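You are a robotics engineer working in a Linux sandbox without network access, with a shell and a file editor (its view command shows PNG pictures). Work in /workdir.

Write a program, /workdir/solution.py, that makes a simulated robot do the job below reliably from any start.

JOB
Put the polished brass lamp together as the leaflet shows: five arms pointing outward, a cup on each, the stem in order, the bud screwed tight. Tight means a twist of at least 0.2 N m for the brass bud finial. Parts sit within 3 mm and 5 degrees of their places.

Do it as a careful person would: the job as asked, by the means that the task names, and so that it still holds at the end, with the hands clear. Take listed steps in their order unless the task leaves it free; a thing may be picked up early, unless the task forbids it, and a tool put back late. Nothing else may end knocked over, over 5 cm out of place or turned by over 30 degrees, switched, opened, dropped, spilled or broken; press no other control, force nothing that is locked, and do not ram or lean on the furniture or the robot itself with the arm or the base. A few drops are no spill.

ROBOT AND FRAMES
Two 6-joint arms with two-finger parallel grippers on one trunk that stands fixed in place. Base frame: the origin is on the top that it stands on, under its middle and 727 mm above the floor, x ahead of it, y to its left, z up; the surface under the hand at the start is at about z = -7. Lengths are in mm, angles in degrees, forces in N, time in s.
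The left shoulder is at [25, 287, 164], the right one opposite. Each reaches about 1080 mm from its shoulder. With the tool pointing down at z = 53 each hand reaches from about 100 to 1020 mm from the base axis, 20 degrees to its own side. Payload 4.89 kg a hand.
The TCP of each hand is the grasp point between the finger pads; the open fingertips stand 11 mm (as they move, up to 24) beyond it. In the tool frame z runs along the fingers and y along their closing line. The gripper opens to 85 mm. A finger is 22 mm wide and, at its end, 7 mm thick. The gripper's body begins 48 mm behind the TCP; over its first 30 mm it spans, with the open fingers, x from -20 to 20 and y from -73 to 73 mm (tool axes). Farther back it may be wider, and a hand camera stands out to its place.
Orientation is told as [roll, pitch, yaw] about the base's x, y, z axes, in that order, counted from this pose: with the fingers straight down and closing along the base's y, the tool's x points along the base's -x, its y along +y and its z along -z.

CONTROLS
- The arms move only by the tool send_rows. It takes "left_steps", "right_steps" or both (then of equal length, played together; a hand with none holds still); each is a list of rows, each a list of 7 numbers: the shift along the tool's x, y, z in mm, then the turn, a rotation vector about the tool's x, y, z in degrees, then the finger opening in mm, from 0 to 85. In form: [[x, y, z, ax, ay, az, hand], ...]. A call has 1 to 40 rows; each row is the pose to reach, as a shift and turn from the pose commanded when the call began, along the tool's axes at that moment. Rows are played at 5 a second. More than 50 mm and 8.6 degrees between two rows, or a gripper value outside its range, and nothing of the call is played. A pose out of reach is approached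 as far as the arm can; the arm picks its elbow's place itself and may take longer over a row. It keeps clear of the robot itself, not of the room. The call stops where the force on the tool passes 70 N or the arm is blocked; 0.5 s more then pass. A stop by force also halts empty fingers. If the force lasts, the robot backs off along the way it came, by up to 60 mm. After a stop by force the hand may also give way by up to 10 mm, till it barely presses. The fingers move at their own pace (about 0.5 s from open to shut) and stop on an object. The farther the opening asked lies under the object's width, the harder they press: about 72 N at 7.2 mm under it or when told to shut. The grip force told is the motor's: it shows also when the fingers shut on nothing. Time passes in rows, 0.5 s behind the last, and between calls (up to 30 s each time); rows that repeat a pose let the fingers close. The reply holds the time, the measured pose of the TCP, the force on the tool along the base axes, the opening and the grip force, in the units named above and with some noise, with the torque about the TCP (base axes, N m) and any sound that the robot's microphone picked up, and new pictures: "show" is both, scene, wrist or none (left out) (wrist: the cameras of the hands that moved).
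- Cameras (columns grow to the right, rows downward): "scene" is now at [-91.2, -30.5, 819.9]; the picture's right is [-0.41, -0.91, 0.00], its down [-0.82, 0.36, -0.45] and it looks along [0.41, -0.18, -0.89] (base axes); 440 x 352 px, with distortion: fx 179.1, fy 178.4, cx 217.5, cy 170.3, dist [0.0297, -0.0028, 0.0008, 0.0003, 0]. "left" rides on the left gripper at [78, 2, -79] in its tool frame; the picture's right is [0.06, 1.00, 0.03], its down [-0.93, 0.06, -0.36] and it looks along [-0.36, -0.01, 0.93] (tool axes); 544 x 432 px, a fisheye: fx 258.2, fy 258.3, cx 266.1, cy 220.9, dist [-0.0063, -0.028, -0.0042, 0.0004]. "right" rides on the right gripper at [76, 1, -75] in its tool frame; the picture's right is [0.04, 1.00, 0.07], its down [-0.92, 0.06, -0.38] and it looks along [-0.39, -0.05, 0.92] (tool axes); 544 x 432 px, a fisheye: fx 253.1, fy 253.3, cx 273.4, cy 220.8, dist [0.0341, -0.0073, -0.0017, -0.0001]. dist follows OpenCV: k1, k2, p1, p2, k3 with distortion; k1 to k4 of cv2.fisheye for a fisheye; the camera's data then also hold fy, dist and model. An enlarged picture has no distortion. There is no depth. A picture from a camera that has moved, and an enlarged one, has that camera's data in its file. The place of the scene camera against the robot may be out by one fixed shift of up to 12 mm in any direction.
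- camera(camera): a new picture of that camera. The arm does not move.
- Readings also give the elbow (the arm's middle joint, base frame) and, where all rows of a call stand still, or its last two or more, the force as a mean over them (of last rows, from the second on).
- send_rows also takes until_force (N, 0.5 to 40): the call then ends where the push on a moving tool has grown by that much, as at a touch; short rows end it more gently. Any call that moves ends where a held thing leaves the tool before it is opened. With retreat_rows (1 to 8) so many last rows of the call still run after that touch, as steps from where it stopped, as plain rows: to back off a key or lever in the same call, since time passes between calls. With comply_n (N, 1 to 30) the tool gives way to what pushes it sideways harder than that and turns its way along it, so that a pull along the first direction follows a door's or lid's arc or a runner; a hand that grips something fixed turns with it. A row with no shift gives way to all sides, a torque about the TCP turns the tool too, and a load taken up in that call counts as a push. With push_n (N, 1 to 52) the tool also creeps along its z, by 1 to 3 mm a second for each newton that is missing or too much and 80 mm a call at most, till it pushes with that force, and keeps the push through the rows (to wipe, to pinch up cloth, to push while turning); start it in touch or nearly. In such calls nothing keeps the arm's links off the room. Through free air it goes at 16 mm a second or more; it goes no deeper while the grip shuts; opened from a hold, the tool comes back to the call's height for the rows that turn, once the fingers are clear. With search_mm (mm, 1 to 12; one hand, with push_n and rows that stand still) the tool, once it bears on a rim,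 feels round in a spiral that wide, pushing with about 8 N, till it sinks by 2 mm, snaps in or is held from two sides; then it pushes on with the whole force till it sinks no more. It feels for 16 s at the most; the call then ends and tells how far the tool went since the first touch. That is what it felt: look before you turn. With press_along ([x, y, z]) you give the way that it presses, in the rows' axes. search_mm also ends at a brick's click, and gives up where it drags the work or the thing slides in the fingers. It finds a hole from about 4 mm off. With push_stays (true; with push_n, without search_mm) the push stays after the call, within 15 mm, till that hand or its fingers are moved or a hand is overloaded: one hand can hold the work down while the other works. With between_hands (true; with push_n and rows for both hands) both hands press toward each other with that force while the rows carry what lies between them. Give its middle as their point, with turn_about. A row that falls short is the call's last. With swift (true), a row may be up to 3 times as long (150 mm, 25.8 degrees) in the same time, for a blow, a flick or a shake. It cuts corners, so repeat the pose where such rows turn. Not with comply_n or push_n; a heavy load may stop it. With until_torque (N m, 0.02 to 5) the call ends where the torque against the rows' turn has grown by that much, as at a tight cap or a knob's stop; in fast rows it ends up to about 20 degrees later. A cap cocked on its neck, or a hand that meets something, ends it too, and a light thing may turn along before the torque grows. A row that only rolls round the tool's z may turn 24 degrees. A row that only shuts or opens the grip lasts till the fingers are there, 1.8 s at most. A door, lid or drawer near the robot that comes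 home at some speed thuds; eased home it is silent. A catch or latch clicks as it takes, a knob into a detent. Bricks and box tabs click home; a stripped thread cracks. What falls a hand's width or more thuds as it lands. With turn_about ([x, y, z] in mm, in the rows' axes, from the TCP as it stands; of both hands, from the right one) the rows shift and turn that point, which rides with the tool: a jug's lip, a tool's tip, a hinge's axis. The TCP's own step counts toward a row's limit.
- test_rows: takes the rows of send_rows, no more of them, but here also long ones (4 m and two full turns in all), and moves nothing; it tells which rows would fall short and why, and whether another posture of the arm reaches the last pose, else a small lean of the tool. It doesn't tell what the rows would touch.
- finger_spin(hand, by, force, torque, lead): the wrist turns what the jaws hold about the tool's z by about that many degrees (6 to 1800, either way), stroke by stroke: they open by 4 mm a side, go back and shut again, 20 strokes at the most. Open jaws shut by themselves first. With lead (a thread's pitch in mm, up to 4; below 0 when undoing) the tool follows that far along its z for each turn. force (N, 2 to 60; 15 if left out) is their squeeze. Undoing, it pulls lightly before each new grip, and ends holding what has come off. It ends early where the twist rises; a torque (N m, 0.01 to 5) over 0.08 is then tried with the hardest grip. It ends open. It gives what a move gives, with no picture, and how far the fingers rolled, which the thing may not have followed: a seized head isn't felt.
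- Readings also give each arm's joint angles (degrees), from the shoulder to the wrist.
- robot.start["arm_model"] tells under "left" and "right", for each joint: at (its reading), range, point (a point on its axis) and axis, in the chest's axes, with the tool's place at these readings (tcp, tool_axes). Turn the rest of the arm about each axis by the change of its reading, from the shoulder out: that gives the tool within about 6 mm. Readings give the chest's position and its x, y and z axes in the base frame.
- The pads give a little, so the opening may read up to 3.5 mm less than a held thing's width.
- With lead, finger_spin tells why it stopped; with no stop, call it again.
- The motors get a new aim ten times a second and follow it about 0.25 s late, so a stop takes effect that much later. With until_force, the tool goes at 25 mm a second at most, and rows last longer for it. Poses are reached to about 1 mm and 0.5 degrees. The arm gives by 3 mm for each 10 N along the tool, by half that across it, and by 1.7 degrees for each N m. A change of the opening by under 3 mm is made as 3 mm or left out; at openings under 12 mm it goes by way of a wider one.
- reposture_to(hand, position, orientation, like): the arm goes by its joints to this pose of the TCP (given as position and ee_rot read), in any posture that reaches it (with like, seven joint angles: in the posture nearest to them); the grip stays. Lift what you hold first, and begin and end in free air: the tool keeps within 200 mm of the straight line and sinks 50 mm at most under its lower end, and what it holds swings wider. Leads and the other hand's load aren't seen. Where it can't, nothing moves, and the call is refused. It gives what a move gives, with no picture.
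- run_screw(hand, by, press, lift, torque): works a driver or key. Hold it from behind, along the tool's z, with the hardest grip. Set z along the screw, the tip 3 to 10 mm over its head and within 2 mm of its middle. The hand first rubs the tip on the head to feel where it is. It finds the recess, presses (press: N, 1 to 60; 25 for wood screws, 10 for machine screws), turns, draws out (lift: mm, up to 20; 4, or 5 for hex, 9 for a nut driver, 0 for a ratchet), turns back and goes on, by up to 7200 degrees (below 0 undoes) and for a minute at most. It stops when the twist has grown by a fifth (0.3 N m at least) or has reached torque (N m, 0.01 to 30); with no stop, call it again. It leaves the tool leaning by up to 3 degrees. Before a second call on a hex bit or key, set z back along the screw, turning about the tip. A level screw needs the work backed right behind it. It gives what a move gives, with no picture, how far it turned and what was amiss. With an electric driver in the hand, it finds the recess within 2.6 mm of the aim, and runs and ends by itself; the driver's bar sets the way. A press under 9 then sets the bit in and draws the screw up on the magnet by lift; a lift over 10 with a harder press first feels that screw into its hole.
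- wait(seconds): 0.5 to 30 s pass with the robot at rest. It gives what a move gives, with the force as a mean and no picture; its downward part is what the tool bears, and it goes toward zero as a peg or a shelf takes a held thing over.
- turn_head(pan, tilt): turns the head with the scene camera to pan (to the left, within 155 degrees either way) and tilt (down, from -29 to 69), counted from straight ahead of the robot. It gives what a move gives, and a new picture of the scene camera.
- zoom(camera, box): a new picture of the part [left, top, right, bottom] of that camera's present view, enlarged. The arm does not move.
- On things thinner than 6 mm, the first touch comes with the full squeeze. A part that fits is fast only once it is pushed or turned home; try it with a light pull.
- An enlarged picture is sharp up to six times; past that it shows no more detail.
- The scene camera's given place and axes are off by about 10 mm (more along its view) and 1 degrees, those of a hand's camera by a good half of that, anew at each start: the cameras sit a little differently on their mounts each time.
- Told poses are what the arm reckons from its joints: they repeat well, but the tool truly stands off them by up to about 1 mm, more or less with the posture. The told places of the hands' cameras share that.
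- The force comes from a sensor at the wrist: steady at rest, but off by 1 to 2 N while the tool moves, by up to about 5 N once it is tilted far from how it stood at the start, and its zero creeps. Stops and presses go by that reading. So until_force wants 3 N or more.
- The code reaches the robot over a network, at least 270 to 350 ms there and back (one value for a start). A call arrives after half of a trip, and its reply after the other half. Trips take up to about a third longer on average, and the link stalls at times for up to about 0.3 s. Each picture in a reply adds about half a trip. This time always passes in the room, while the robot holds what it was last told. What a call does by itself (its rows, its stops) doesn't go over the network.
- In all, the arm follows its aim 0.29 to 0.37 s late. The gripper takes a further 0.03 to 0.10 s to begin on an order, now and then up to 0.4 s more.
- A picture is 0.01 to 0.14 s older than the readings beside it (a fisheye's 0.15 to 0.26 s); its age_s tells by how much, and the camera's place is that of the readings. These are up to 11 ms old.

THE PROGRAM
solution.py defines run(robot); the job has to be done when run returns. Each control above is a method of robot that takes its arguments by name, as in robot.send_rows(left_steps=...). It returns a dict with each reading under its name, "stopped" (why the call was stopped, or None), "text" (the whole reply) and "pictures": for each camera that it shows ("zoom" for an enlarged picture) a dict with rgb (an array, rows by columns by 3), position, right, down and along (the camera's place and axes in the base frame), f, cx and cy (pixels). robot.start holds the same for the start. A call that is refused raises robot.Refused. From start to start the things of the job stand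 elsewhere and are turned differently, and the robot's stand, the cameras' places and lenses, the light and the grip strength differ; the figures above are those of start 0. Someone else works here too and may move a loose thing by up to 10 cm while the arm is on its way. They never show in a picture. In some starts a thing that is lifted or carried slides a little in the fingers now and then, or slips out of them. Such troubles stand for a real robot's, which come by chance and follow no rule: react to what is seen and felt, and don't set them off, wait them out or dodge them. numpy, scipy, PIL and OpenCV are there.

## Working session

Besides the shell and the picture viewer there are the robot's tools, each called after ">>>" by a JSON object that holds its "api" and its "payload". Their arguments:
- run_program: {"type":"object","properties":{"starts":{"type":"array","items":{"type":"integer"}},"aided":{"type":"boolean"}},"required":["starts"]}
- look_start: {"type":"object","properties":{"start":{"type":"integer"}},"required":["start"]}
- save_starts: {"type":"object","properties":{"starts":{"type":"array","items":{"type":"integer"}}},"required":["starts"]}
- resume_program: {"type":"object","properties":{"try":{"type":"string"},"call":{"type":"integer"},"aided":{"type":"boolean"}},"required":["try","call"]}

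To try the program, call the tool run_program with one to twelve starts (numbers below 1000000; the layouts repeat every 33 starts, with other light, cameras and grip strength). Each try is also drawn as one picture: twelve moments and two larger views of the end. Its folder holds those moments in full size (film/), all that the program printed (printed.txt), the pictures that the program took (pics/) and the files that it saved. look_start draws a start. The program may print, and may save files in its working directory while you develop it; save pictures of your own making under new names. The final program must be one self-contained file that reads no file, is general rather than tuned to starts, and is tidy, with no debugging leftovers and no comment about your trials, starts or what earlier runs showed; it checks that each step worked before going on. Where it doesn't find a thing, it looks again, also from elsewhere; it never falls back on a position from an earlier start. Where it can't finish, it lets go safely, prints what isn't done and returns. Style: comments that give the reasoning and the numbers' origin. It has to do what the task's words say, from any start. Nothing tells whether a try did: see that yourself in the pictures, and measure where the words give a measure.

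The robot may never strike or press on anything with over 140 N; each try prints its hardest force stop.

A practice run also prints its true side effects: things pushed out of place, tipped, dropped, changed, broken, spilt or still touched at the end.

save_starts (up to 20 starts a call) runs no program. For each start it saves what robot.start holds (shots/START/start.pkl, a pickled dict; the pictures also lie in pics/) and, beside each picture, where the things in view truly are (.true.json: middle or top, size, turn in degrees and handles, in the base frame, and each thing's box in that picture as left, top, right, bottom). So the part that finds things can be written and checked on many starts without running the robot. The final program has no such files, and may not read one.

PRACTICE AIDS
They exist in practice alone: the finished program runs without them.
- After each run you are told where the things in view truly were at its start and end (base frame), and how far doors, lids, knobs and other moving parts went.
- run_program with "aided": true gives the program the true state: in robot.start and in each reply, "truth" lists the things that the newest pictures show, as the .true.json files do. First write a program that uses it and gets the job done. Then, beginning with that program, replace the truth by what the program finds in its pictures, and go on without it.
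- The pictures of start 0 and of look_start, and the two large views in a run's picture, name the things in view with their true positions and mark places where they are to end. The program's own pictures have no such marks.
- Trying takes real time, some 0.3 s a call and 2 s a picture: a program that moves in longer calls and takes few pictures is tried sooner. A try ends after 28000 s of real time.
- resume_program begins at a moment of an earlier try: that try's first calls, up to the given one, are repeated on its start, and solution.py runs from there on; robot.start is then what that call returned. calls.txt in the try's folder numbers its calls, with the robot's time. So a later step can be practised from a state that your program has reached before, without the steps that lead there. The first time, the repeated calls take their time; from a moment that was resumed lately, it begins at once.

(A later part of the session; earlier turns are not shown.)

```bash
cd /workdir && cp pics/final_040.py solution.py; cat > dev/g.sh <<'E'
# condensed notes without the bare-guide looks
awk '/^BARE END/{b=0;next} /^BARE/{b=1} !b' runs/$1/notes.txt | grep -vE ' (whole|glint|foot|branch|agreed|calibrated|spot|bench|side) ' | sed -E 's/; the commanded pose is now the measured one//; s/(\.[0-9])[0-9]/\1/g' | cut -c1-${2:-150}
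E
for s in 3316 3321 3322 3325; do awk '/^BARE END/{b=0;next} /^BARE/{b=1} b' runs/045_start$s/notes.txt | grep guide | sed -E 's/.*best=([a-z]+).*share=([0-9.]+).*/\1:\2/' | tr '\n' ' '; echo; done; sh dev/g.sh 045_start3325 | grep -E "Trouble|guide|STOP|pick|sound|leant|Giving|The " | head -70
```

```text
arm:0.0969 arm:0.103 arm:0.109 arm:0.102 arm:0.103 arm:0.109 arm:0.119 arm:0.0747 
arm:0.0954 arm:0.0997 arm:0.165 arm:0.176 arm:0.1 arm:0.119 arm:0.188 arm:0.199 arm:0.104 arm:0.0788 bell:0.0659 bell:0.0416 ball:0.147 ball:0.189 column:0.0931 column:0.0774 bowl:0.0976 bowl:0.056 collar:0.0746 collar:0.0619 bud:0.0544 bud:0.059 
arm:0.0937 arm:0.133 arm:0.107 arm:0.12 arm:0.181 arm:0.168 arm:0.145 arm:0.134 arm:0.0969 arm:0.184 
arm:0.0855 arm:0.0937 arm:0.16 arm:0.101 arm:0.141 arm:0.14 arm:0.126 arm:0.115 arm:0.176 arm:0.0916 bell:0.109 bell:0.124 ball:0.161 ball:0.192 column:0.103 column:0.0771 bowl:0.0741 bowl:0.0969 collar:0.227 collar:0.104 bud:0.12 bud:0.126 
54 144s pick side=right part=arm T=[286.8 102.1 72.4 t152.0 h101.1] out=[0.0 0.0 75.0] cost=291 pitch=-24
Trouble: DROPPED arm from 1.
62 237s guide best=arm [338.9 -80.8 107.2 t2.4 h-86.5] moved=[-0.2 -0.0 0.5] share=0.71 n=182
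66 253s pick side=right part=arm T=[341.5 112.5 72.0 t152.8 h100.7] out=[0.0 0.0 75.0] cost=228 pitch=-24
78 315s pick side=right part=arm T=[232.0 91.3 72.5 t151.9 h101.4] out=[0.0 0.0 75.0] cost=313 pitch=-24
88 384s pick side=left part=arm T=[396.7 123.4 72.0 t152.8 h100.6] out=[0.0 0.0 75.0] cost=201 pitch=-24
98 435s pick side=right part=arm T=[176.7 80.4 72.5 t151.8 h101.2] out=[0.0 0.0 75.0] cost=309 pitch=-24
Trouble: DROPPED arm from 2.
103 496s guide best=arm [319.5 -28.6 123.8 t1.8 h129.2] moved=[0.5 -1.0 17.2] share=0.16 n=215
104 499s guide best=arm [319.2 -27.2 106.8 t3.0 h129.7] moved=[0.2 0.2 0.2] share=0.13 n=182
118 513s pick side=left part=arm T=[288.8 41.1 37.4 t164.0 h77.8] out=[0.0 0.0 90.0] cost=252 pitch=65
Trouble: the arm lies otherwise than was thought.
122 542s pick side=right part=arm T=[288.8 36.5 33.9 t173.0 h77.6] out=[0.0 0.0 90.0] cost=299 pitch=90
126 591s pick side=right part=arm T=[541.8 -157.2 31.9 t142.0 h90.0] out=[0.0 0.0 90.0] cost=328 pitch=45
131 632s pick side=right part=arm T=[177.2 76.2 73.1 t163.0 h100.9] out=[0.0 0.0 75.0] cost=373 pitch=-17
143 690s pick side=left part=bell T=[224.4 293.1 33.1 t142.0 h-72.2] out=[0.0 0.0 90.0] cost=199 pitch=-38
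   STOP send_rows stopped in row 9 (left hand): the held thing left the tool
Trouble: the bell slipped out of the fingers.
146 717s guide best=bell [337.6 -50.1 165.4 t1.1 h-15.3] moved=[-0.0 0.6 59.5] share=0.17 n=139
147 719s guide best=bell [337.9 -50.7 116.7 t0.8 h-15.3] moved=[0.2 0.0 10.8] share=0.14 n=132
151 722s pick side=left part=bell T=[224.1 293.0 33.2 t142.0 h-81.6] out=[0.0 0.0 90.0] cost=216 pitch=-38
Trouble: DROPPED bell from 2.
156 775s guide best=bell [337.9 -50.9 105.5 t1.2 h-15.3] moved=[0.2 -0.4 -0.2] share=0.57 n=122
157 775s guide best=bell [338.0 -51.0 105.6 t1.2 h-15.3] moved=[0.3 -0.5 -0.2] share=0.5 n=121
Trouble: no loose bell can be found.
174 839s guide best=bell [337.8 -50.4 105.9 t0.2 h-15.3] moved=[0.1 0.1 0.0] share=0.57 n=120
175 839s guide best=bell [337.6 -50.4 105.9 t0.4 h-15.3] moved=[-0.0 0.0 0.1] share=0.56 n=121
Trouble: no loose bell can be found.
192 916s guide best=bell [338.5 -50.5 105.1 t0.7 h-15.3] moved=[0.8 -0.0 -0.7] share=0.63 n=131
196 923s pick side=right part=ball T=[530.5 -56.4 26.3 t142.0 h-53.8] out=[0.0 0.0 90.0] cost=43.8 pitch=-38
Trouble: DROPPED ball from 1.
201 958s guide best=ball [338.0 -50.1 131.7 t1.5 h-15.4] moved=[0.1 0.3 -0.1] share=0.55 n=80
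205 965s pick side=right part=column T=[253.4 -302.3 70.7 t160.0 h54.2] out=[0.0 0.0 90.0] cost=173 pitch=-20
Trouble: DROPPED column from 1.
210 1007s guide best=column [337.3 -50.6 159.5 t0.3 h-15.3] moved=[-0.5 -0.2 -0.3] share=0.69 n=187
214 1014s pick side=right part=bowl T=[403.2 -415.4 49.2 t180.0 h41.4] out=[0.0 0.0 90.0] cost=106 pitch=0
227 1096s pick side=right part=collar T=[328.0 -369.9 34.3 t180.0 h64.1] out=[0.0 0.0 90.0] cost=137 pitch=0
236 1138s pick side=right part=bud T=[370.1 -342.3 36.2 t136.5 h87.7] out=[0.0 0.0 90.0] cost=133 pitch=-45
240 1178s pick side=right part=bud T=[549.5 -142.1 49.5 t180.0 h-60.0] out=[0.0 0.0 90.0] cost=25.8 pitch=0
Trouble: DROPPED bud from 3.
245 1211s guide best=bud [338.5 -50.2 268.6 t0.3 h-15.3] moved=[0.4 0.5 6.7] share=0.76 n=136
246 1211s pick side=right part=bud T=[338.2 -50.2 319.2 t179.7 h-91.4] out=[0.0 0.0 90.0] cost=86.6 pitch=0
Trouble: the right hand caught on something.
   STOP send_rows stopped in row 4 (right hand): the force on the tool passed its limit at 105 N (the readings are from after the stop); the commanded
Trouble: the right arm stopped in row 4 (right hand): the force on the tool passed its limit at 105 N (the readings are from after the stop).
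   STOP send_rows stopped in row 5 (right hand): the force on the tool passed its limit at 71 N (the readings are from after the stop); the commanded 
Trouble: the right hand caught on something.
   STOP send_rows stopped in row 6 (right hand): the force on the tool passed its limit at 81 N (the readings are from after the stop); the commanded 
Trouble: the right hand caught on something.
   STOP send_rows stopped in row 5 (right hand): the force on the tool passed its limit at 86 N (the readings are from after the stop); the commanded 
   STOP send_rows stopped in row 5 (right hand): the force on the tool passed its limit at 70 N (the readings are from after the stop); the commanded 
Trouble: the right arm stopped in row 5 (right hand): the force on the tool passed its limit at 70 N (the readings are from after the stop).
Trouble: the right hand caught on something.
Trouble: send_rows was refused: row 1 steps farther than a row can; nothing moved.
Trouble: send_rows was refused: row 1 steps farther than a row can; nothing moved.
Trouble: send_rows was refused: row 1 steps farther than a row can; nothing moved.
Trouble: send_rows was refused: row 1 steps farther than a row can; nothing moved.
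Trouble: send_rows was refused: row 1 steps farther than a row can; nothing moved.
Trouble: send_rows was refused: row 1 steps farther than a row can; nothing moved.
249 1305s guide best=bud [337.8 -50.4 268.1 t0.3 h-15.3] moved=[-0.1 0.3 6.2] share=0.15 n=130
250 1307s guide best=bud [337.7 -50.6 267.6 t0.1 h-15.3] moved=[-0.3 0.1 5.7] share=0.18 n=132
Trouble: no loose bud can be found.
Giving up, as it failed too often. Not put on: bud, cup, cup, cup, cup, cup.
```

```bash
cd /workdir; sh dev/g.sh 045_start3321 | grep -E "Trouble|guide|STOP|pick|sound|leant|Giving|The |placed" | tail -42; cat pics/mock_a.txt | cut -c1-200
```

```text
Trouble: DROPPED bowl from 1.
134 727s guide best=bowl [167.1 17.4 212.2 t0.1 h12.9] moved=[0.2 -0.3 0.3] share=0.79 n=218
135 727s placed best=bowl [167.0 17.0 212.1 t0.0 h12.9] moved=[0.1 -0.7 0.3] share=0.8 n=223
138 730s pick side=right part=collar T=[199.0 -166.4 34.1 t180.0 h-152.8] out=[0.0 0.0 90.0] cost=157 pitch=0
Trouble: DROPPED collar from 1.
143 767s guide best=collar [166.9 17.5 245.1 t0.1 h12.9] moved=[0.0 0.0 -0.6] share=0.74 n=86
144 767s placed best=collar [166.9 17.5 245.2 t0.1 h12.9] moved=[0.0 0.0 -0.6] share=0.7 n=86
147 770s pick side=right part=bud T=[282.6 -186.2 38.1 t179.5 h120.8] out=[0.0 0.0 90.0] cost=105 pitch=90
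151 810s pick side=left part=bud T=[395.4 14.7 35.7 t135.5 h-59.2] out=[0.0 0.0 90.0] cost=206 pitch=-45
155 853s pick side=left part=bud T=[402.5 2.8 58.3 t180.0 h-90.0] out=[0.0 0.0 90.0] cost=49.6 pitch=0
Trouble: DROPPED bud from 1.
160 891s guide best=bud [166.3 17.9 267.8 t0.7 h12.9] moved=[-0.5 -0.5 6.0] share=0.81 n=136
161 891s pick side=left part=bud T=[166.2 18.5 318.5 t179.3 h-127.9] out=[0.0 0.0 90.0] cost=129 pitch=0
Trouble: the left hand caught on something.
   STOP send_rows stopped in row 2 (left hand): the force on the tool passed its limit at 100 N (the readings are from after the stop); the commanded 
Trouble: the left arm stopped in row 2 (left hand): the force on the tool passed its limit at 100 N (the readings are from after the stop).
   STOP send_rows stopped in row 21 (left hand): the force on the tool passed its limit at 80 N (the readings are from after the stop); the commanded 
Trouble: the left arm stopped in row 21 (left hand): the force on the tool passed its limit at 80 N (the readings are from after the stop).
Trouble: the left hand caught on something.
165 957s guide best=bud [166.3 18.1 261.5 t0.4 h12.9] moved=[-0.5 -0.3 -0.2] share=0.095 n=136
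166 960s guide best=bud [166.6 17.8 272.8 t0.5 h12.9] moved=[-0.2 -0.6 11.0] share=0.074 n=137
188 965s pick side=right part=bud T=[228.1 -192.5 38.6 t177.8 h167.3] out=[0.0 0.0 90.0] cost=285 pitch=90
Trouble: the bud met something over the bench.
   STOP send_rows stopped in row 5 (right hand): the force on the tool passed its limit at 107 N (the readings are from after the stop); the commanded
Trouble: the right arm stopped in row 5 (right hand): the force on the tool passed its limit at 107 N (the readings are from after the stop).
Trouble: the right hand caught on something.
Trouble: send_rows was refused: row 1 steps farther than a row can; nothing moved.
   STOP send_rows stopped in row 7 (right hand): the held thing left the tool
Trouble: the bud slipped out of the fingers.
192 1063s guide best=bud [166.9 18.5 262.6 t0.4 h12.9] moved=[0.0 0.0 0.7] share=0.066 n=132
193 1066s guide best=bud [166.8 18.2 265.2 t0.2 h12.9] moved=[-0.0 -0.2 3.3] share=0.051 n=135
Trouble: no loose bud can be found.
299 1328s guide best=bud [166.9 18.3 277.2 t0.0 h12.9] moved=[0.0 -0.1 15.3] share=0.028 n=137
300 1332s guide best=bud [166.7 18.3 262.6 t0.1 h12.9] moved=[-0.1 -0.1 0.8] share=0.059 n=135
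368 1440s pick side=right part=bud T=[431.7 -99.2 36.7 t138.3 h-168.1] out=[0.0 0.0 90.0] cost=197 pitch=30
   STOP send_rows stopped in row 2 (right hand): the force on the tool passed its limit at 75 N (the readings are from after the stop); the commanded 
Trouble: the right arm stopped in row 2 (right hand): the force on the tool passed its limit at 75 N (the readings are from after the stop).
Trouble: the right hand caught on something.
370 1488s pick side=right part=bud T=[431.5 -98.8 36.6 t138.0 h12.0] out=[0.0 0.0 90.0] cost=227 pitch=-30
   STOP send_rows stopped in row 2 (right hand): the force on the tool passed its limit at 78 N (the readings are from after the stop); the commanded 
Trouble: the fingers met something over the bud.
Giving up, as it failed too often. Not put on: bud, cup, cup, cup, cup, cup.
1 ok 19 62s - [-108. -243.]
0 ok 18 76s - ('right', [104, -16, 106, 69, 131, 84], ([('trunk', 14.1)], 'self', 57, 'low', 331), [80, 23, 91, 61, 130, 108], ([('robot arm', 13.7)], 'self', 50, 'low', 159), 'other', [52, 6, 87, 93,
2 ok 19 138s - [  12. -233.]
3 ok 18 151s - [  11. -266.]
4 ok 17 89s - [ -89. -181.]
5 ok 17 118s - [ -54. -247.]
6 ok 18 69s - FOOT [  80. -270.] [  80. -270.]
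8 ok 17 112s - [  21. -160.]
7 ok 17 209s - FOOT [ -70. -220.] [ -70. -220.]
9 ok 17 91s - [   9. -213.]
10 ok 17 101s - [   4. -198.]
11 ok 19 92s - NOSIDE [  -1. -137.]
12 ok 17 73s - [-133. -237.]
13 ok 18 81s - [ -43. -253.]
14 ok 18 80s - ('right', [7, -11, 100, 83, 87, -142], ([], 'self', 60, 'low', 306), [-66, 12, 115, 42, 70, 62], ([], 'self', 60, 'low', 151), 'other', [62, 23, 91, 119, 113, 77]) NOSIDE [  -5. -239.]
15 ok 17 136s - FOOT [  60. -300.] [  60. -300.]
17 ok 18 64s - [ -91. -185.]
16 FAIL 16 133s - rarm28 rarm28 rarm28 rarm28 rarm28 ('left', [0, -45, 90, 45, 89, 0], ([('robot arm', 1.8)], 'self', 60, 'low', 376), [60, 0, 45, 45, 90, 0], ([], 'self', 60, 'low', 501), 'other', [8
19 ok 18 136s - [ -13. -225.] lcup40!ROUGH ('left', [42, 68, 14, 48, 109, -25], ([], 'self', 40, 'low', 85), [45, -15, 45, 30, 90, 0], ([], 'self', 60, 'low', 483), 'other', [44, -35, 97, 115, 115, 10
18 ok 18 144s - ('left', [44, 58, 39, 106, 77, -54], ([], 'self', 60, 'low', 83), [60, -15, 45, 30, 90, 0], ([], 'self', 60, 'low', 483), 'other', [32, -23, 67, 84, 55, 120]) [  -2. -268.]
20 ok 18 130s - [ -13. -245.] ('left', [49, 54, 47, 69, 126, 142], ([], 'self', 60, 'low', 86), [75, -15, 45, 30, 90, 0], ([], 'self', 60, 'low', 485), 'other', [55, -43, 92, 102, 85, 95])
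21 ok 17 155s - [-122. -158.]
23 ok 20 133s - [ -25. -230.]
22 FAIL 7 212s - rcup20!ROUGH rcup15 rarm26 rarm26 rarm26 rarm44 rarm26 ('left', [120, 0, 45, 45, 90, 0], ([], 'self', 60, 'low', 504), [19, 7, 91, 59, 64, -102], ([], 'self', 60, 'low', 257), 'other'
24 FAIL 6 113s - rarm26 larm27 ('right', [117, -8, 99, 61, 126, 82], ([], 'self', 60, 'low', 325), [84, 28, 78, 53, 118, 139], ([('robot arm', 4.2)], 'self', 60, 'low', 164), 'other', [63, 1, 79, 112,
25 ok 18 127s - rbud40!ROUGH [  20. -187.]
26 ok 18 123s - [ -44. -270.]
27 ok 18 79s - [  -2. -210.]
28 ok 18 90s - [  13. -215.]
29 ok 17 120s - [ -12. -238.]
31 ok 18 158s - [ -31. -243.]
32 ok 18 125s - ('left', [67, 2, 124, 171, 107, 69], ([], 'self', 60, 'low', 215), [120, 0, 125, 125, 90, 0], ([('walls', 12.4)], 'self', 60, 'low', 91), 'other', [3, -23, 136, 115, 66, -86]) [  20. -
```

```bash
cd /workdir && sh dev/g.sh 045_start3316 130 | grep -E "Trouble|guide|STOP|pick|sound|leant|Giving|The " | head -40; echo; sh dev/g.sh 045_start3322 130 | grep -E "Trouble|guide|STOP|pick|sound|leant|Giving|The " | head -60
```

```text
47 156s pick side=right part=arm T=[287.1 82.2 67.8 t153.1 h102.5] out=[0.0 0.0 75.0] cost=269 pitch=-24
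57 237s pick side=right part=arm T=[232.4 70.3 68.0 t152.8 h102.6] out=[0.0 0.0 75.0] cost=251 pitch=-24
67 304s pick side=left part=arm T=[342.4 94.5 67.7 t153.2 h103.0] out=[0.0 0.0 75.0] cost=274 pitch=-24
Trouble: DROPPED arm from 4.
73 341s guide best=arm [284.9 -69.4 102.4 t1.8 h-157.3] moved=[0.3 -0.3 -0.2] share=0.11 n=175
74 344s guide best=arm [284.8 -69.8 105.8 t1.9 h-157.7] moved=[0.1 -0.6 3.2] share=0.15 n=185
91 397s pick side=right part=bud T=[200.9 -93.2 33.9 t164.9 h-59.0] out=[0.0 0.0 90.0] cost=389 pitch=-90
Trouble: the bud is no longer where it was seen.
112 489s pick side=left part=arm T=[154.5 -74.3 34.4 t128.2 h-124.0] out=[0.0 0.0 90.0] cost=460 pitch=30
   STOP send_rows stopped in row 5 (left hand): the held thing left the tool
Trouble: the arm slipped out of the fingers.
115 533s guide best=arm [285.0 -68.8 109.5 t3.4 h-156.7] moved=[0.4 0.3 6.8] share=0.16 n=201
116 533s guide best=arm [285.0 -68.8 109.6 t3.5 h-156.5] moved=[0.3 0.3 6.9] share=0.18 n=201
153 675s pick side=right part=arm T=[177.6 56.8 68.5 t159.5 h102.5] out=[0.0 0.0 75.0] cost=425 pitch=-17
163 745s pick side=left part=arm T=[397.1 106.6 67.9 t152.9 h102.9] out=[0.0 0.0 75.0] cost=201 pitch=-24
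Trouble: DROPPED arm from 2.
169 800s guide best=arm [327.2 -32.1 101.9 t1.9 h60.1] moved=[0.0 -0.2 -0.7] share=0.14 n=175
170 800s guide best=arm [327.3 -32.2 102.1 t1.9 h60.1] moved=[0.1 -0.3 -0.4] share=0.19 n=182
237 1153s pick side=left part=arm T=[124.6 -14.9 22.7 t160.0 h163.0] out=[34.3 -10.4 98.6] cost=237 pitch=None
Trouble: the arm lies otherwise than was thought.
Trouble: the arm cannot be got at.
241 1195s guide best=arm [326.6 -31.3 102.8 t2.4 h58.6] moved=[-0.5 0.5 0.2] share=0.2 n=192
242 1195s guide best=arm [326.8 -31.5 103.1 t2.7 h59.0] moved=[-0.3 0.3 0.4] share=0.16 n=189
Trouble: the arm cannot be got at.
317 1622s guide best=arm [328.5 -30.8 106.2 t2.6 h60.6] moved=[1.2 1.0 3.6] share=0.25 n=193
318 1622s guide best=arm [327.0 -32.0 103.1 t2.7 h59.4] moved=[-0.2 -0.1 0.5] share=0.21 n=185
383 1927s pick side=left part=arm T=[124.5 -14.7 22.8 t160.0 h162.6] out=[34.2 -10.7 98.6] cost=297 pitch=None
Trouble: the arm lies otherwise than was thought.
Trouble: the arm cannot be got at.
387 1956s guide best=arm [327.2 -31.5 114.9 t4.4 h59.9] moved=[0.0 0.3 12.2] share=0.21 n=211
388 1956s guide best=arm [326.9 -31.4 115.0 t4.5 h59.7] moved=[-0.2 0.4 12.4] share=0.27 n=212
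418 2029s pick side=left part=arm T=[114.6 -11.9 21.1 t140.0 h-155.9] out=[70.3 31.5 91.9] cost=312 pitch=None
Trouble: the arm lies otherwise than was thought.
Trouble: the arm cannot be got at.
422 2101s guide best=arm [327.1 -31.3 114.4 t4.3 h59.4] moved=[-0.0 0.5 11.8] share=0.11 n=205
423 2101s guide best=arm [325.8 -30.8 115.3 t2.6 h57.7] moved=[-1.3 1.0 12.6] share=0.14 n=212
449 2165s pick side=left part=arm T=[123.3 -15.2 22.0 t160.0 h162.6] out=[39.1 -12.2 112.7] cost=441 pitch=None
480 2328s pick side=right part=arm T=[546.1 -278.0 24.6 t127.2 h78.4] out=[0.0 0.0 90.0] cost=534 pitch=-30
Trouble: the right arm fell short.
Trouble: the right arm fell short.

44 100s pick side=right part=bud T=[179.5 -179.3 31.4 t178.5 h-104.6] out=[0.0 0.0 90.0] cost=127 pitch=90
48 159s pick side=right part=cup T=[111.0 1.3 36.7 t165.0 h11.0] out=[0.0 0.0 105.0] cost=112 pitch=-15
54 215s pick side=right part=arm T=[223.6 116.4 65.6 t151.5 h102.0] out=[0.0 0.0 75.0] cost=337 pitch=-24
Trouble: DROPPED arm from 2.
59 279s guide best=arm [249.1 -87.5 110.7 t1.9 h-87.3] moved=[0.4 -0.5 10.9] share=0.24 n=200
60 283s guide best=arm [249.8 -87.1 104.5 t2.1 h-88.7] moved=[1.1 -0.1 4.6] share=0.28 n=193
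163 788s pick side=right part=arm T=[168.8 103.1 65.6 t159.1 h101.6] out=[0.0 0.0 75.0] cost=491 pitch=-17
Trouble: the right arm fell short.
Trouble: the right arm fell short.
172 973s pick side=right part=arm T=[169.4 101.1 66.3 t163.0 h101.6] out=[0.0 0.0 75.0] cost=418 pitch=-17
Trouble: the arm does not go down to its seat.
Trouble: the right arm fell short.
Trouble: the right arm fell short.
207 1278s pick side=right part=arm T=[168.1 108.4 65.4 t138.0 h-78.3] out=[0.0 0.0 60.0] cost=455 pitch=42
Trouble: the arm lies otherwise than was thought.
211 1297s pick side=right part=arm T=[170.1 103.0 70.3 t158.2 h101.8] out=[0.0 0.0 75.0] cost=591 pitch=-17
Trouble: the right arm fell short.
   STOP send_rows stopped in row 2 (right hand): the force on the tool passed its limit at 79 N (the readings are from after the s
Trouble: the right arm stopped in row 2 (right hand): the force on the tool passed its limit at 79 N (the readings are from after 
227 1430s pick side=right part=arm T=[168.9 104.3 67.3 t156.0 h101.7] out=[0.0 0.0 60.0] cost=558 pitch=-24
Trouble: the arm does not go down to its seat.
Trouble: the arm does not go down to its seat.
292 1848s guide best=arm [247.5 -88.8 99.8 t2.4 h-87.1] moved=[-1.3 -1.3 -0.0] share=0.6 n=187
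309 1927s pick side=right part=arm T=[278.8 128.0 65.4 t151.9 h102.3] out=[0.0 0.0 75.0] cost=255 pitch=-24
318 1994s pick side=right part=arm T=[114.2 91.4 65.6 t159.3 h101.4] out=[0.0 0.0 75.0] cost=365 pitch=-17
Trouble: the arm cannot be put there as it is held.
Trouble: the arm cannot be put there as it is held.
325 2107s pick side=right part=arm T=[114.6 89.7 66.3 t163.0 h101.8] out=[0.0 0.0 75.0] cost=421 pitch=-17
339 2193s pick side=left part=arm T=[333.3 139.5 65.4 t152.0 h101.9] out=[0.0 0.0 75.0] cost=226 pitch=-24
Trouble: DROPPED arm from 4.
345 2227s guide best=arm [263.5 -32.8 100.4 t2.2 h55.9] moved=[-0.0 0.2 0.6] share=0.14 n=183
346 2229s guide best=arm [263.0 -32.8 116.6 t2.0 h55.3] moved=[-0.5 0.2 16.9] share=0.058 n=195
364 2245s pick side=left part=cup T=[56.5 81.0 22.5 t140.0 h-165.0] out=[74.5 19.9 91.9] cost=299 pitch=None
   STOP send_rows stopped in row 25 (left hand): the held thing left the tool
Trouble: the cup slipped out of the fingers.
370 2313s pick side=left part=arm T=[314.8 23.4 28.2 t159.9 h15.5] out=[0.0 0.0 90.0] cost=220 pitch=65
377 2368s pick side=right part=arm T=[113.4 95.1 64.1 t138.0 h-78.2] out=[0.0 0.0 135.0] cost=508 pitch=42
389 2518s pick side=right part=arm T=[327.7 -313.5 48.7 t156.4 h-60.3] out=[0.0 0.0 90.0] cost=318 pitch=-24
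Trouble: DROPPED arm from 2.
394 2646s guide best=arm [227.2 -34.1 107.2 t1.9 h127.8] moved=[-0.9 0.1 7.4] share=0.14 n=198
395 2649s guide best=arm [228.8 -34.3 110.8 t3.4 h128.6] moved=[0.6 -0.0 11.0] share=0.29 n=195
```

```bash
cd /workdir && sh dev/g.sh 045_start3322 170 | awk '/^60 /{f=1} f' | grep -v recognise | head -60; grep -c recognise runs/045_start3322/notes.txt; sh dev/g.sh 045_start3322 170 | awk '/^60 /{f=1} f' | grep recognise | head -5
```

```text
60 283s guide best=arm [249.8 -87.1 104.5 t2.1 h-88.7] moved=[1.1 -0.1 4.6] share=0.28 n=193
163 788s pick side=right part=arm T=[168.8 103.1 65.6 t159.1 h101.6] out=[0.0 0.0 75.0] cost=491 pitch=-17
164 838s again best=arm [170.7 94.1 36.0 t4.1 h101.6] moved=[-0.0 0.2 -0.0] share=0.73 in_view=0.99
165 846s gripped gap=12 F=[0.0 1.3 2.4] off=[0.4 0.1 -0.5]
167 886s held best=arm [248.5 -87.1 159.1 t0.4 h-87.4] moved=[-0.1 -0.4 -0.0] turn=[0.0 0.0 -0.1] share=0.56 gap=[12.0]
168 886s lamp best=foot [247.3 -57.2 1.0 t0.0 h-15.4] moved=[-0.0 -0.1 0.0] share=0.83 n=379
Trouble: the right arm fell short.
Trouble: the right arm fell short.
170 957s held best=arm [171.4 93.5 111.1 t0.2 h101.7] moved=[-0.0 0.2 0.0] turn=[-0.1 -0.0 -0.0] share=0.58 gap=[12.0]
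171 966s peck height=-1.1 entry=17 offset=[0.0 0.0 0.0] F=[-0.8 -1.5 6.3] at=[-0.1 0.0]
172 973s pick side=right part=arm T=[169.4 101.1 66.3 t163.0 h101.6] out=[0.0 0.0 75.0] cost=418 pitch=-17
173 973s again best=arm [170.6 95.7 37.4 t2.0 h101.7] moved=[-0.4 2.2 -0.0] share=0.55 in_view=0.94
174 981s gripped gap=12 F=[0.5 3.6 0.9] off=[-0.1 -0.1 -0.5]
175 993s held best=arm [248.7 -88.6 151.2 t5.6 h-87.8] moved=[2.1 -0.5 4.1] turn=[0.0 5.6 0.2] share=0.49 gap=[12.0]
176 1014s held best=arm [248.6 -86.5 144.0 t0.2 h-87.3] moved=[0.0 0.0 0.1] turn=[-0.0 -0.0 -0.2] share=0.66 gap=[12.0]
177 1014s lamp best=foot [247.3 -57.3 1.0 t0.0 h-15.4] moved=[-0.0 -0.0 0.0] share=0.83 n=423
178 1037s peck height=31.7 entry=17 offset=[0.0 0.0 0.0] F=[1.2 -1.5 -24.6] at=[1.0 0.9]
179 1042s peck height=32.2 entry=17 offset=[0.3 -0.4 0.0] F=[0.9 -1.6 -24.3] at=[-0.0 -0.7]
180 1046s peck height=32 entry=17 offset=[0.6 -0.9 0.0] F=[0.8 -1.5 -24.8] at=[-0.0 0.0]
181 1051s peck height=32 entry=17 offset=[0.9 -1.5 0.0] F=[1.2 -1.6 -25.4] at=[0.3 -0.2]
182 1056s peck height=32.3 entry=17 offset=[1.3 -2.0 0.0] F=[1.4 -1.3 -24.9] at=[0.2 0.0]
183 1061s peck height=32.3 entry=17 offset=[1.7 -2.4 0.0] F=[1.4 -1.8 -25.5] at=[-0.3 0.1]
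184 1066s peck height=32.3 entry=17 offset=[2.1 -2.8 0.0] F=[1.7 -1.2 -25.2] at=[0.5 -0.1]
185 1070s peck height=32.3 entry=17 offset=[2.6 -3.2 0.0] F=[1.3 -1.2 -25.4] at=[0.2 0.0]
186 1075s peck height=32.3 entry=17 offset=[3.0 -3.6 0.0] F=[1.2 -1.0 -25.3] at=[-0.4 0.1]
187 1080s peck height=32.2 entry=17 offset=[3.5 -4.0 0.0] F=[1.7 -0.9 -25.3] at=[0.2 0.0]
188 1085s peck height=32 entry=17 offset=[4.0 -4.3 0.0] F=[1.4 -0.4 -25.7] at=[0.4 0.2]
189 1090s peck height=32.2 entry=17 offset=[4.6 -4.4 0.0] F=[1.3 -1.2 -25.5] at=[0.4 0.0]
190 1094s peck height=32 entry=17 offset=[5.0 -4.8 0.0] F=[1.9 -1.2 -25.4] at=[0.2 0.0]
191 1099s peck height=32.1 entry=17 offset=[5.5 -5.1 0.0] F=[2.3 -1.3 -25.1] at=[0.0 0.3]
192 1104s peck height=32.1 entry=17 offset=[6.0 -5.4 0.0] F=[0.8 -1.4 -25.1] at=[0.6 -0.4]
193 1109s peck height=32.1 entry=17 offset=[6.3 -6.0 0.0] F=[1.3 -1.6 -24.6] at=[0.2 -0.2]
194 1114s peck height=32.1 entry=17 offset=[6.7 -6.4 0.0] F=[1.9 -1.8 -25.1] at=[0.1 0.1]
195 1118s peck height=32 entry=17 offset=[7.2 -6.8 0.0] F=[1.2 -1.4 -25.4] at=[0.2 -0.3]
196 1123s peck height=32 entry=17 offset=[7.5 -7.3 0.0] F=[1.0 -1.4 -25.1] at=[0.0 -0.4]
Trouble: the arm does not go down to its seat.
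198 1170s held best=arm [248.1 -86.0 149.0 t7.4 h-87.3] moved=[-1.5 -0.1 0.4] turn=[0.1 -7.3 -0.2] share=0.33 gap=[12.0]
200 1175s held best=arm [248.4 -87.7 159.3 t0.4 h-87.3] moved=[-0.3 0.1 -0.6] turn=[0.1 0.0 -0.1] share=0.31 gap=[12.0]
201 1175s lamp best=foot [247.4 -57.2 1.0 t0.0 h-15.5] moved=[0.1 0.1 0.0] share=0.85 n=356
Trouble: the right arm fell short.
Trouble: the right arm fell short.
202 1193s held best=arm [170.6 95.1 99.0 t0.6 h101.6] moved=[-1.1 0.1 -2.0] turn=[-0.1 0.2 0.2] share=0.66 gap=[12.0]
203 1232s held best=arm [170.6 95.5 97.1 t0.7 h101.4] moved=[0.0 0.1 0.1] turn=[-0.0 -0.5 0.3] share=0.62 gap=[12.0]
204 1260s peck height=14.6 entry=17 offset=[0.0 0.0 0.0] F=[0.4 -1.8 1.3] at=[0.0 -1.0]
205 1265s peck height=13.5 entry=17 offset=[0.1 -0.5 0.0] F=[0.8 -1.4 -0.7] at=[0.3 -0.5]
206 1272s peck height=-1.5 entry=17 offset=[0.4 -1.1 0.0] F=[0.0 -0.8 4.4] at=[0.0 -0.4]
207 1278s pick side=right part=arm T=[168.1 108.4 65.4 t138.0 h-78.3] out=[0.0 0.0 60.0] cost=455 pitch=42
208 1293s again best=arm [172.2 93.4 40.1 t4.0 h101.7] moved=[1.3 -1.8 -0.0] share=0.7 in_view=0.96
209 1297s again best=arm [172.2 93.4 40.7 t4.8 h101.8] moved=[-0.0 0.0 -0.0] share=0.77 in_view=0.94
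210 1297s speed v=[-0.0 0.0 -0.0]
Trouble: the arm lies otherwise than was thought.
211 1297s pick side=right part=arm T=[170.1 103.0 70.3 t158.2 h101.8] out=[0.0 0.0 75.0] cost=591 pitch=-17
212 1307s again best=arm [171.4 94.4 41.3 t5.8 h101.7] moved=[-0.7 1.0 -0.0] share=0.69 in_view=0.96
213 1317s gripped gap=12 F=[0.0 1.0 1.6] off=[-0.1 0.2 -0.4]
215 1338s held best=arm [248.7 -87.3 154.9 t2.1 h-87.6] moved=[1.1 -0.1 2.7] turn=[0.6 2.1 -0.1] share=0.5 gap=[12.0]
217 1342s held best=arm [248.8 -87.2 144.8 t0.2 h-87.5] moved=[0.1 -0.0 0.1] turn=[0.1 -0.0 -0.0] share=0.53 gap=[12.0]
218 1342s lamp best=foot [247.4 -57.4 1.0 t0.0 h-15.4] moved=[0.0 -0.2 -0.0] share=0.89 n=366
Trouble: the right arm fell short.
220 1351s held best=arm [250.2 -85.8 138.7 t0.5 h-87.3] moved=[0.1 -0.1 0.0] turn=[-0.0 0.0 -0.0] share=0.58 gap=[12.0]
221 1351s lamp best=foot [247.7 -57.4 1.0 t0.0 h-15.4] moved=[0.2 -0.0 0.0] share=0.8 n=377
88
65 300s recognise place=[297.7 -178.0 14.8] best=bud [286.0 -176.2 55.5 t153.2 h-176.7] share=0.31 proof=-9.4 rival=0 in_view=1 propped=False
67 300s recognise place=[284.4 -151.5 14.8] best=bud [300.8 -177.1 7.7 t30.0 h115.5] share=0.33 proof=-9.5 rival=0 in_view=1 propped=False
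69 300s recognise place=[323.6 -190.2 14.8] best=arm [268.5 -163.3 60.6 t83.1 h5.1] share=0.32 proof=-11.9 rival=0 in_view=1 propped=True
71 300s recognise place=[296.1 -123.8 14.8] best=arm [281.7 -99.2 69.6 t78.9 h26.4] share=0.22 proof=-9.3 rival=0 in_view=0.49 propped=False
74 352s recognise place=[258.5 -182.3 14.8] best=arm [257.0 -144.8 6.7 t92.7 h150.0] share=0.39 proof=-10.5 rival=0 in_view=1 propped=False
```

```bash
cd /workdir && for f in runs/03[0-9]*/notes.txt runs/04[0-2]*/notes.txt; do grep -B2 "slipped out" $f | awk -v f=$(basename $(dirname $f)) 'NR%4==1{a=$2" "$3} NR%4==2{b=$2" "$5" "$6} NR%4==3{print f,a,b,$3}'; done
```

```text
032_start65 1866s gripped send_rows row 3 arm
033_start51 652s gripped send_rows row 8 arm
034_start74 828s gripped send_rows row 8 bud
036_start330 124s gripped send_rows row 14 bud
036_start334 574s gripped send_rows row 7 column
036_start334 send_rows stopped thud   bowl
037_start343 584s gripped send_rows row 6 bowl
039_start362 994s gripped send_rows row 10 bud
041_start372 727s gripped send_rows row 11 bud
042_start3304 506s gripped send_rows row 14 ball
042_start3311 186s gripped send_rows row 10 ball
042_start3316 660s gripped send_rows row 6 collar
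042_start3316 the bud send_rows row 8 bud
042_start3319 696s gripped send_rows row 15 column
042_start3319 721s gripped send_rows row 6 column
```

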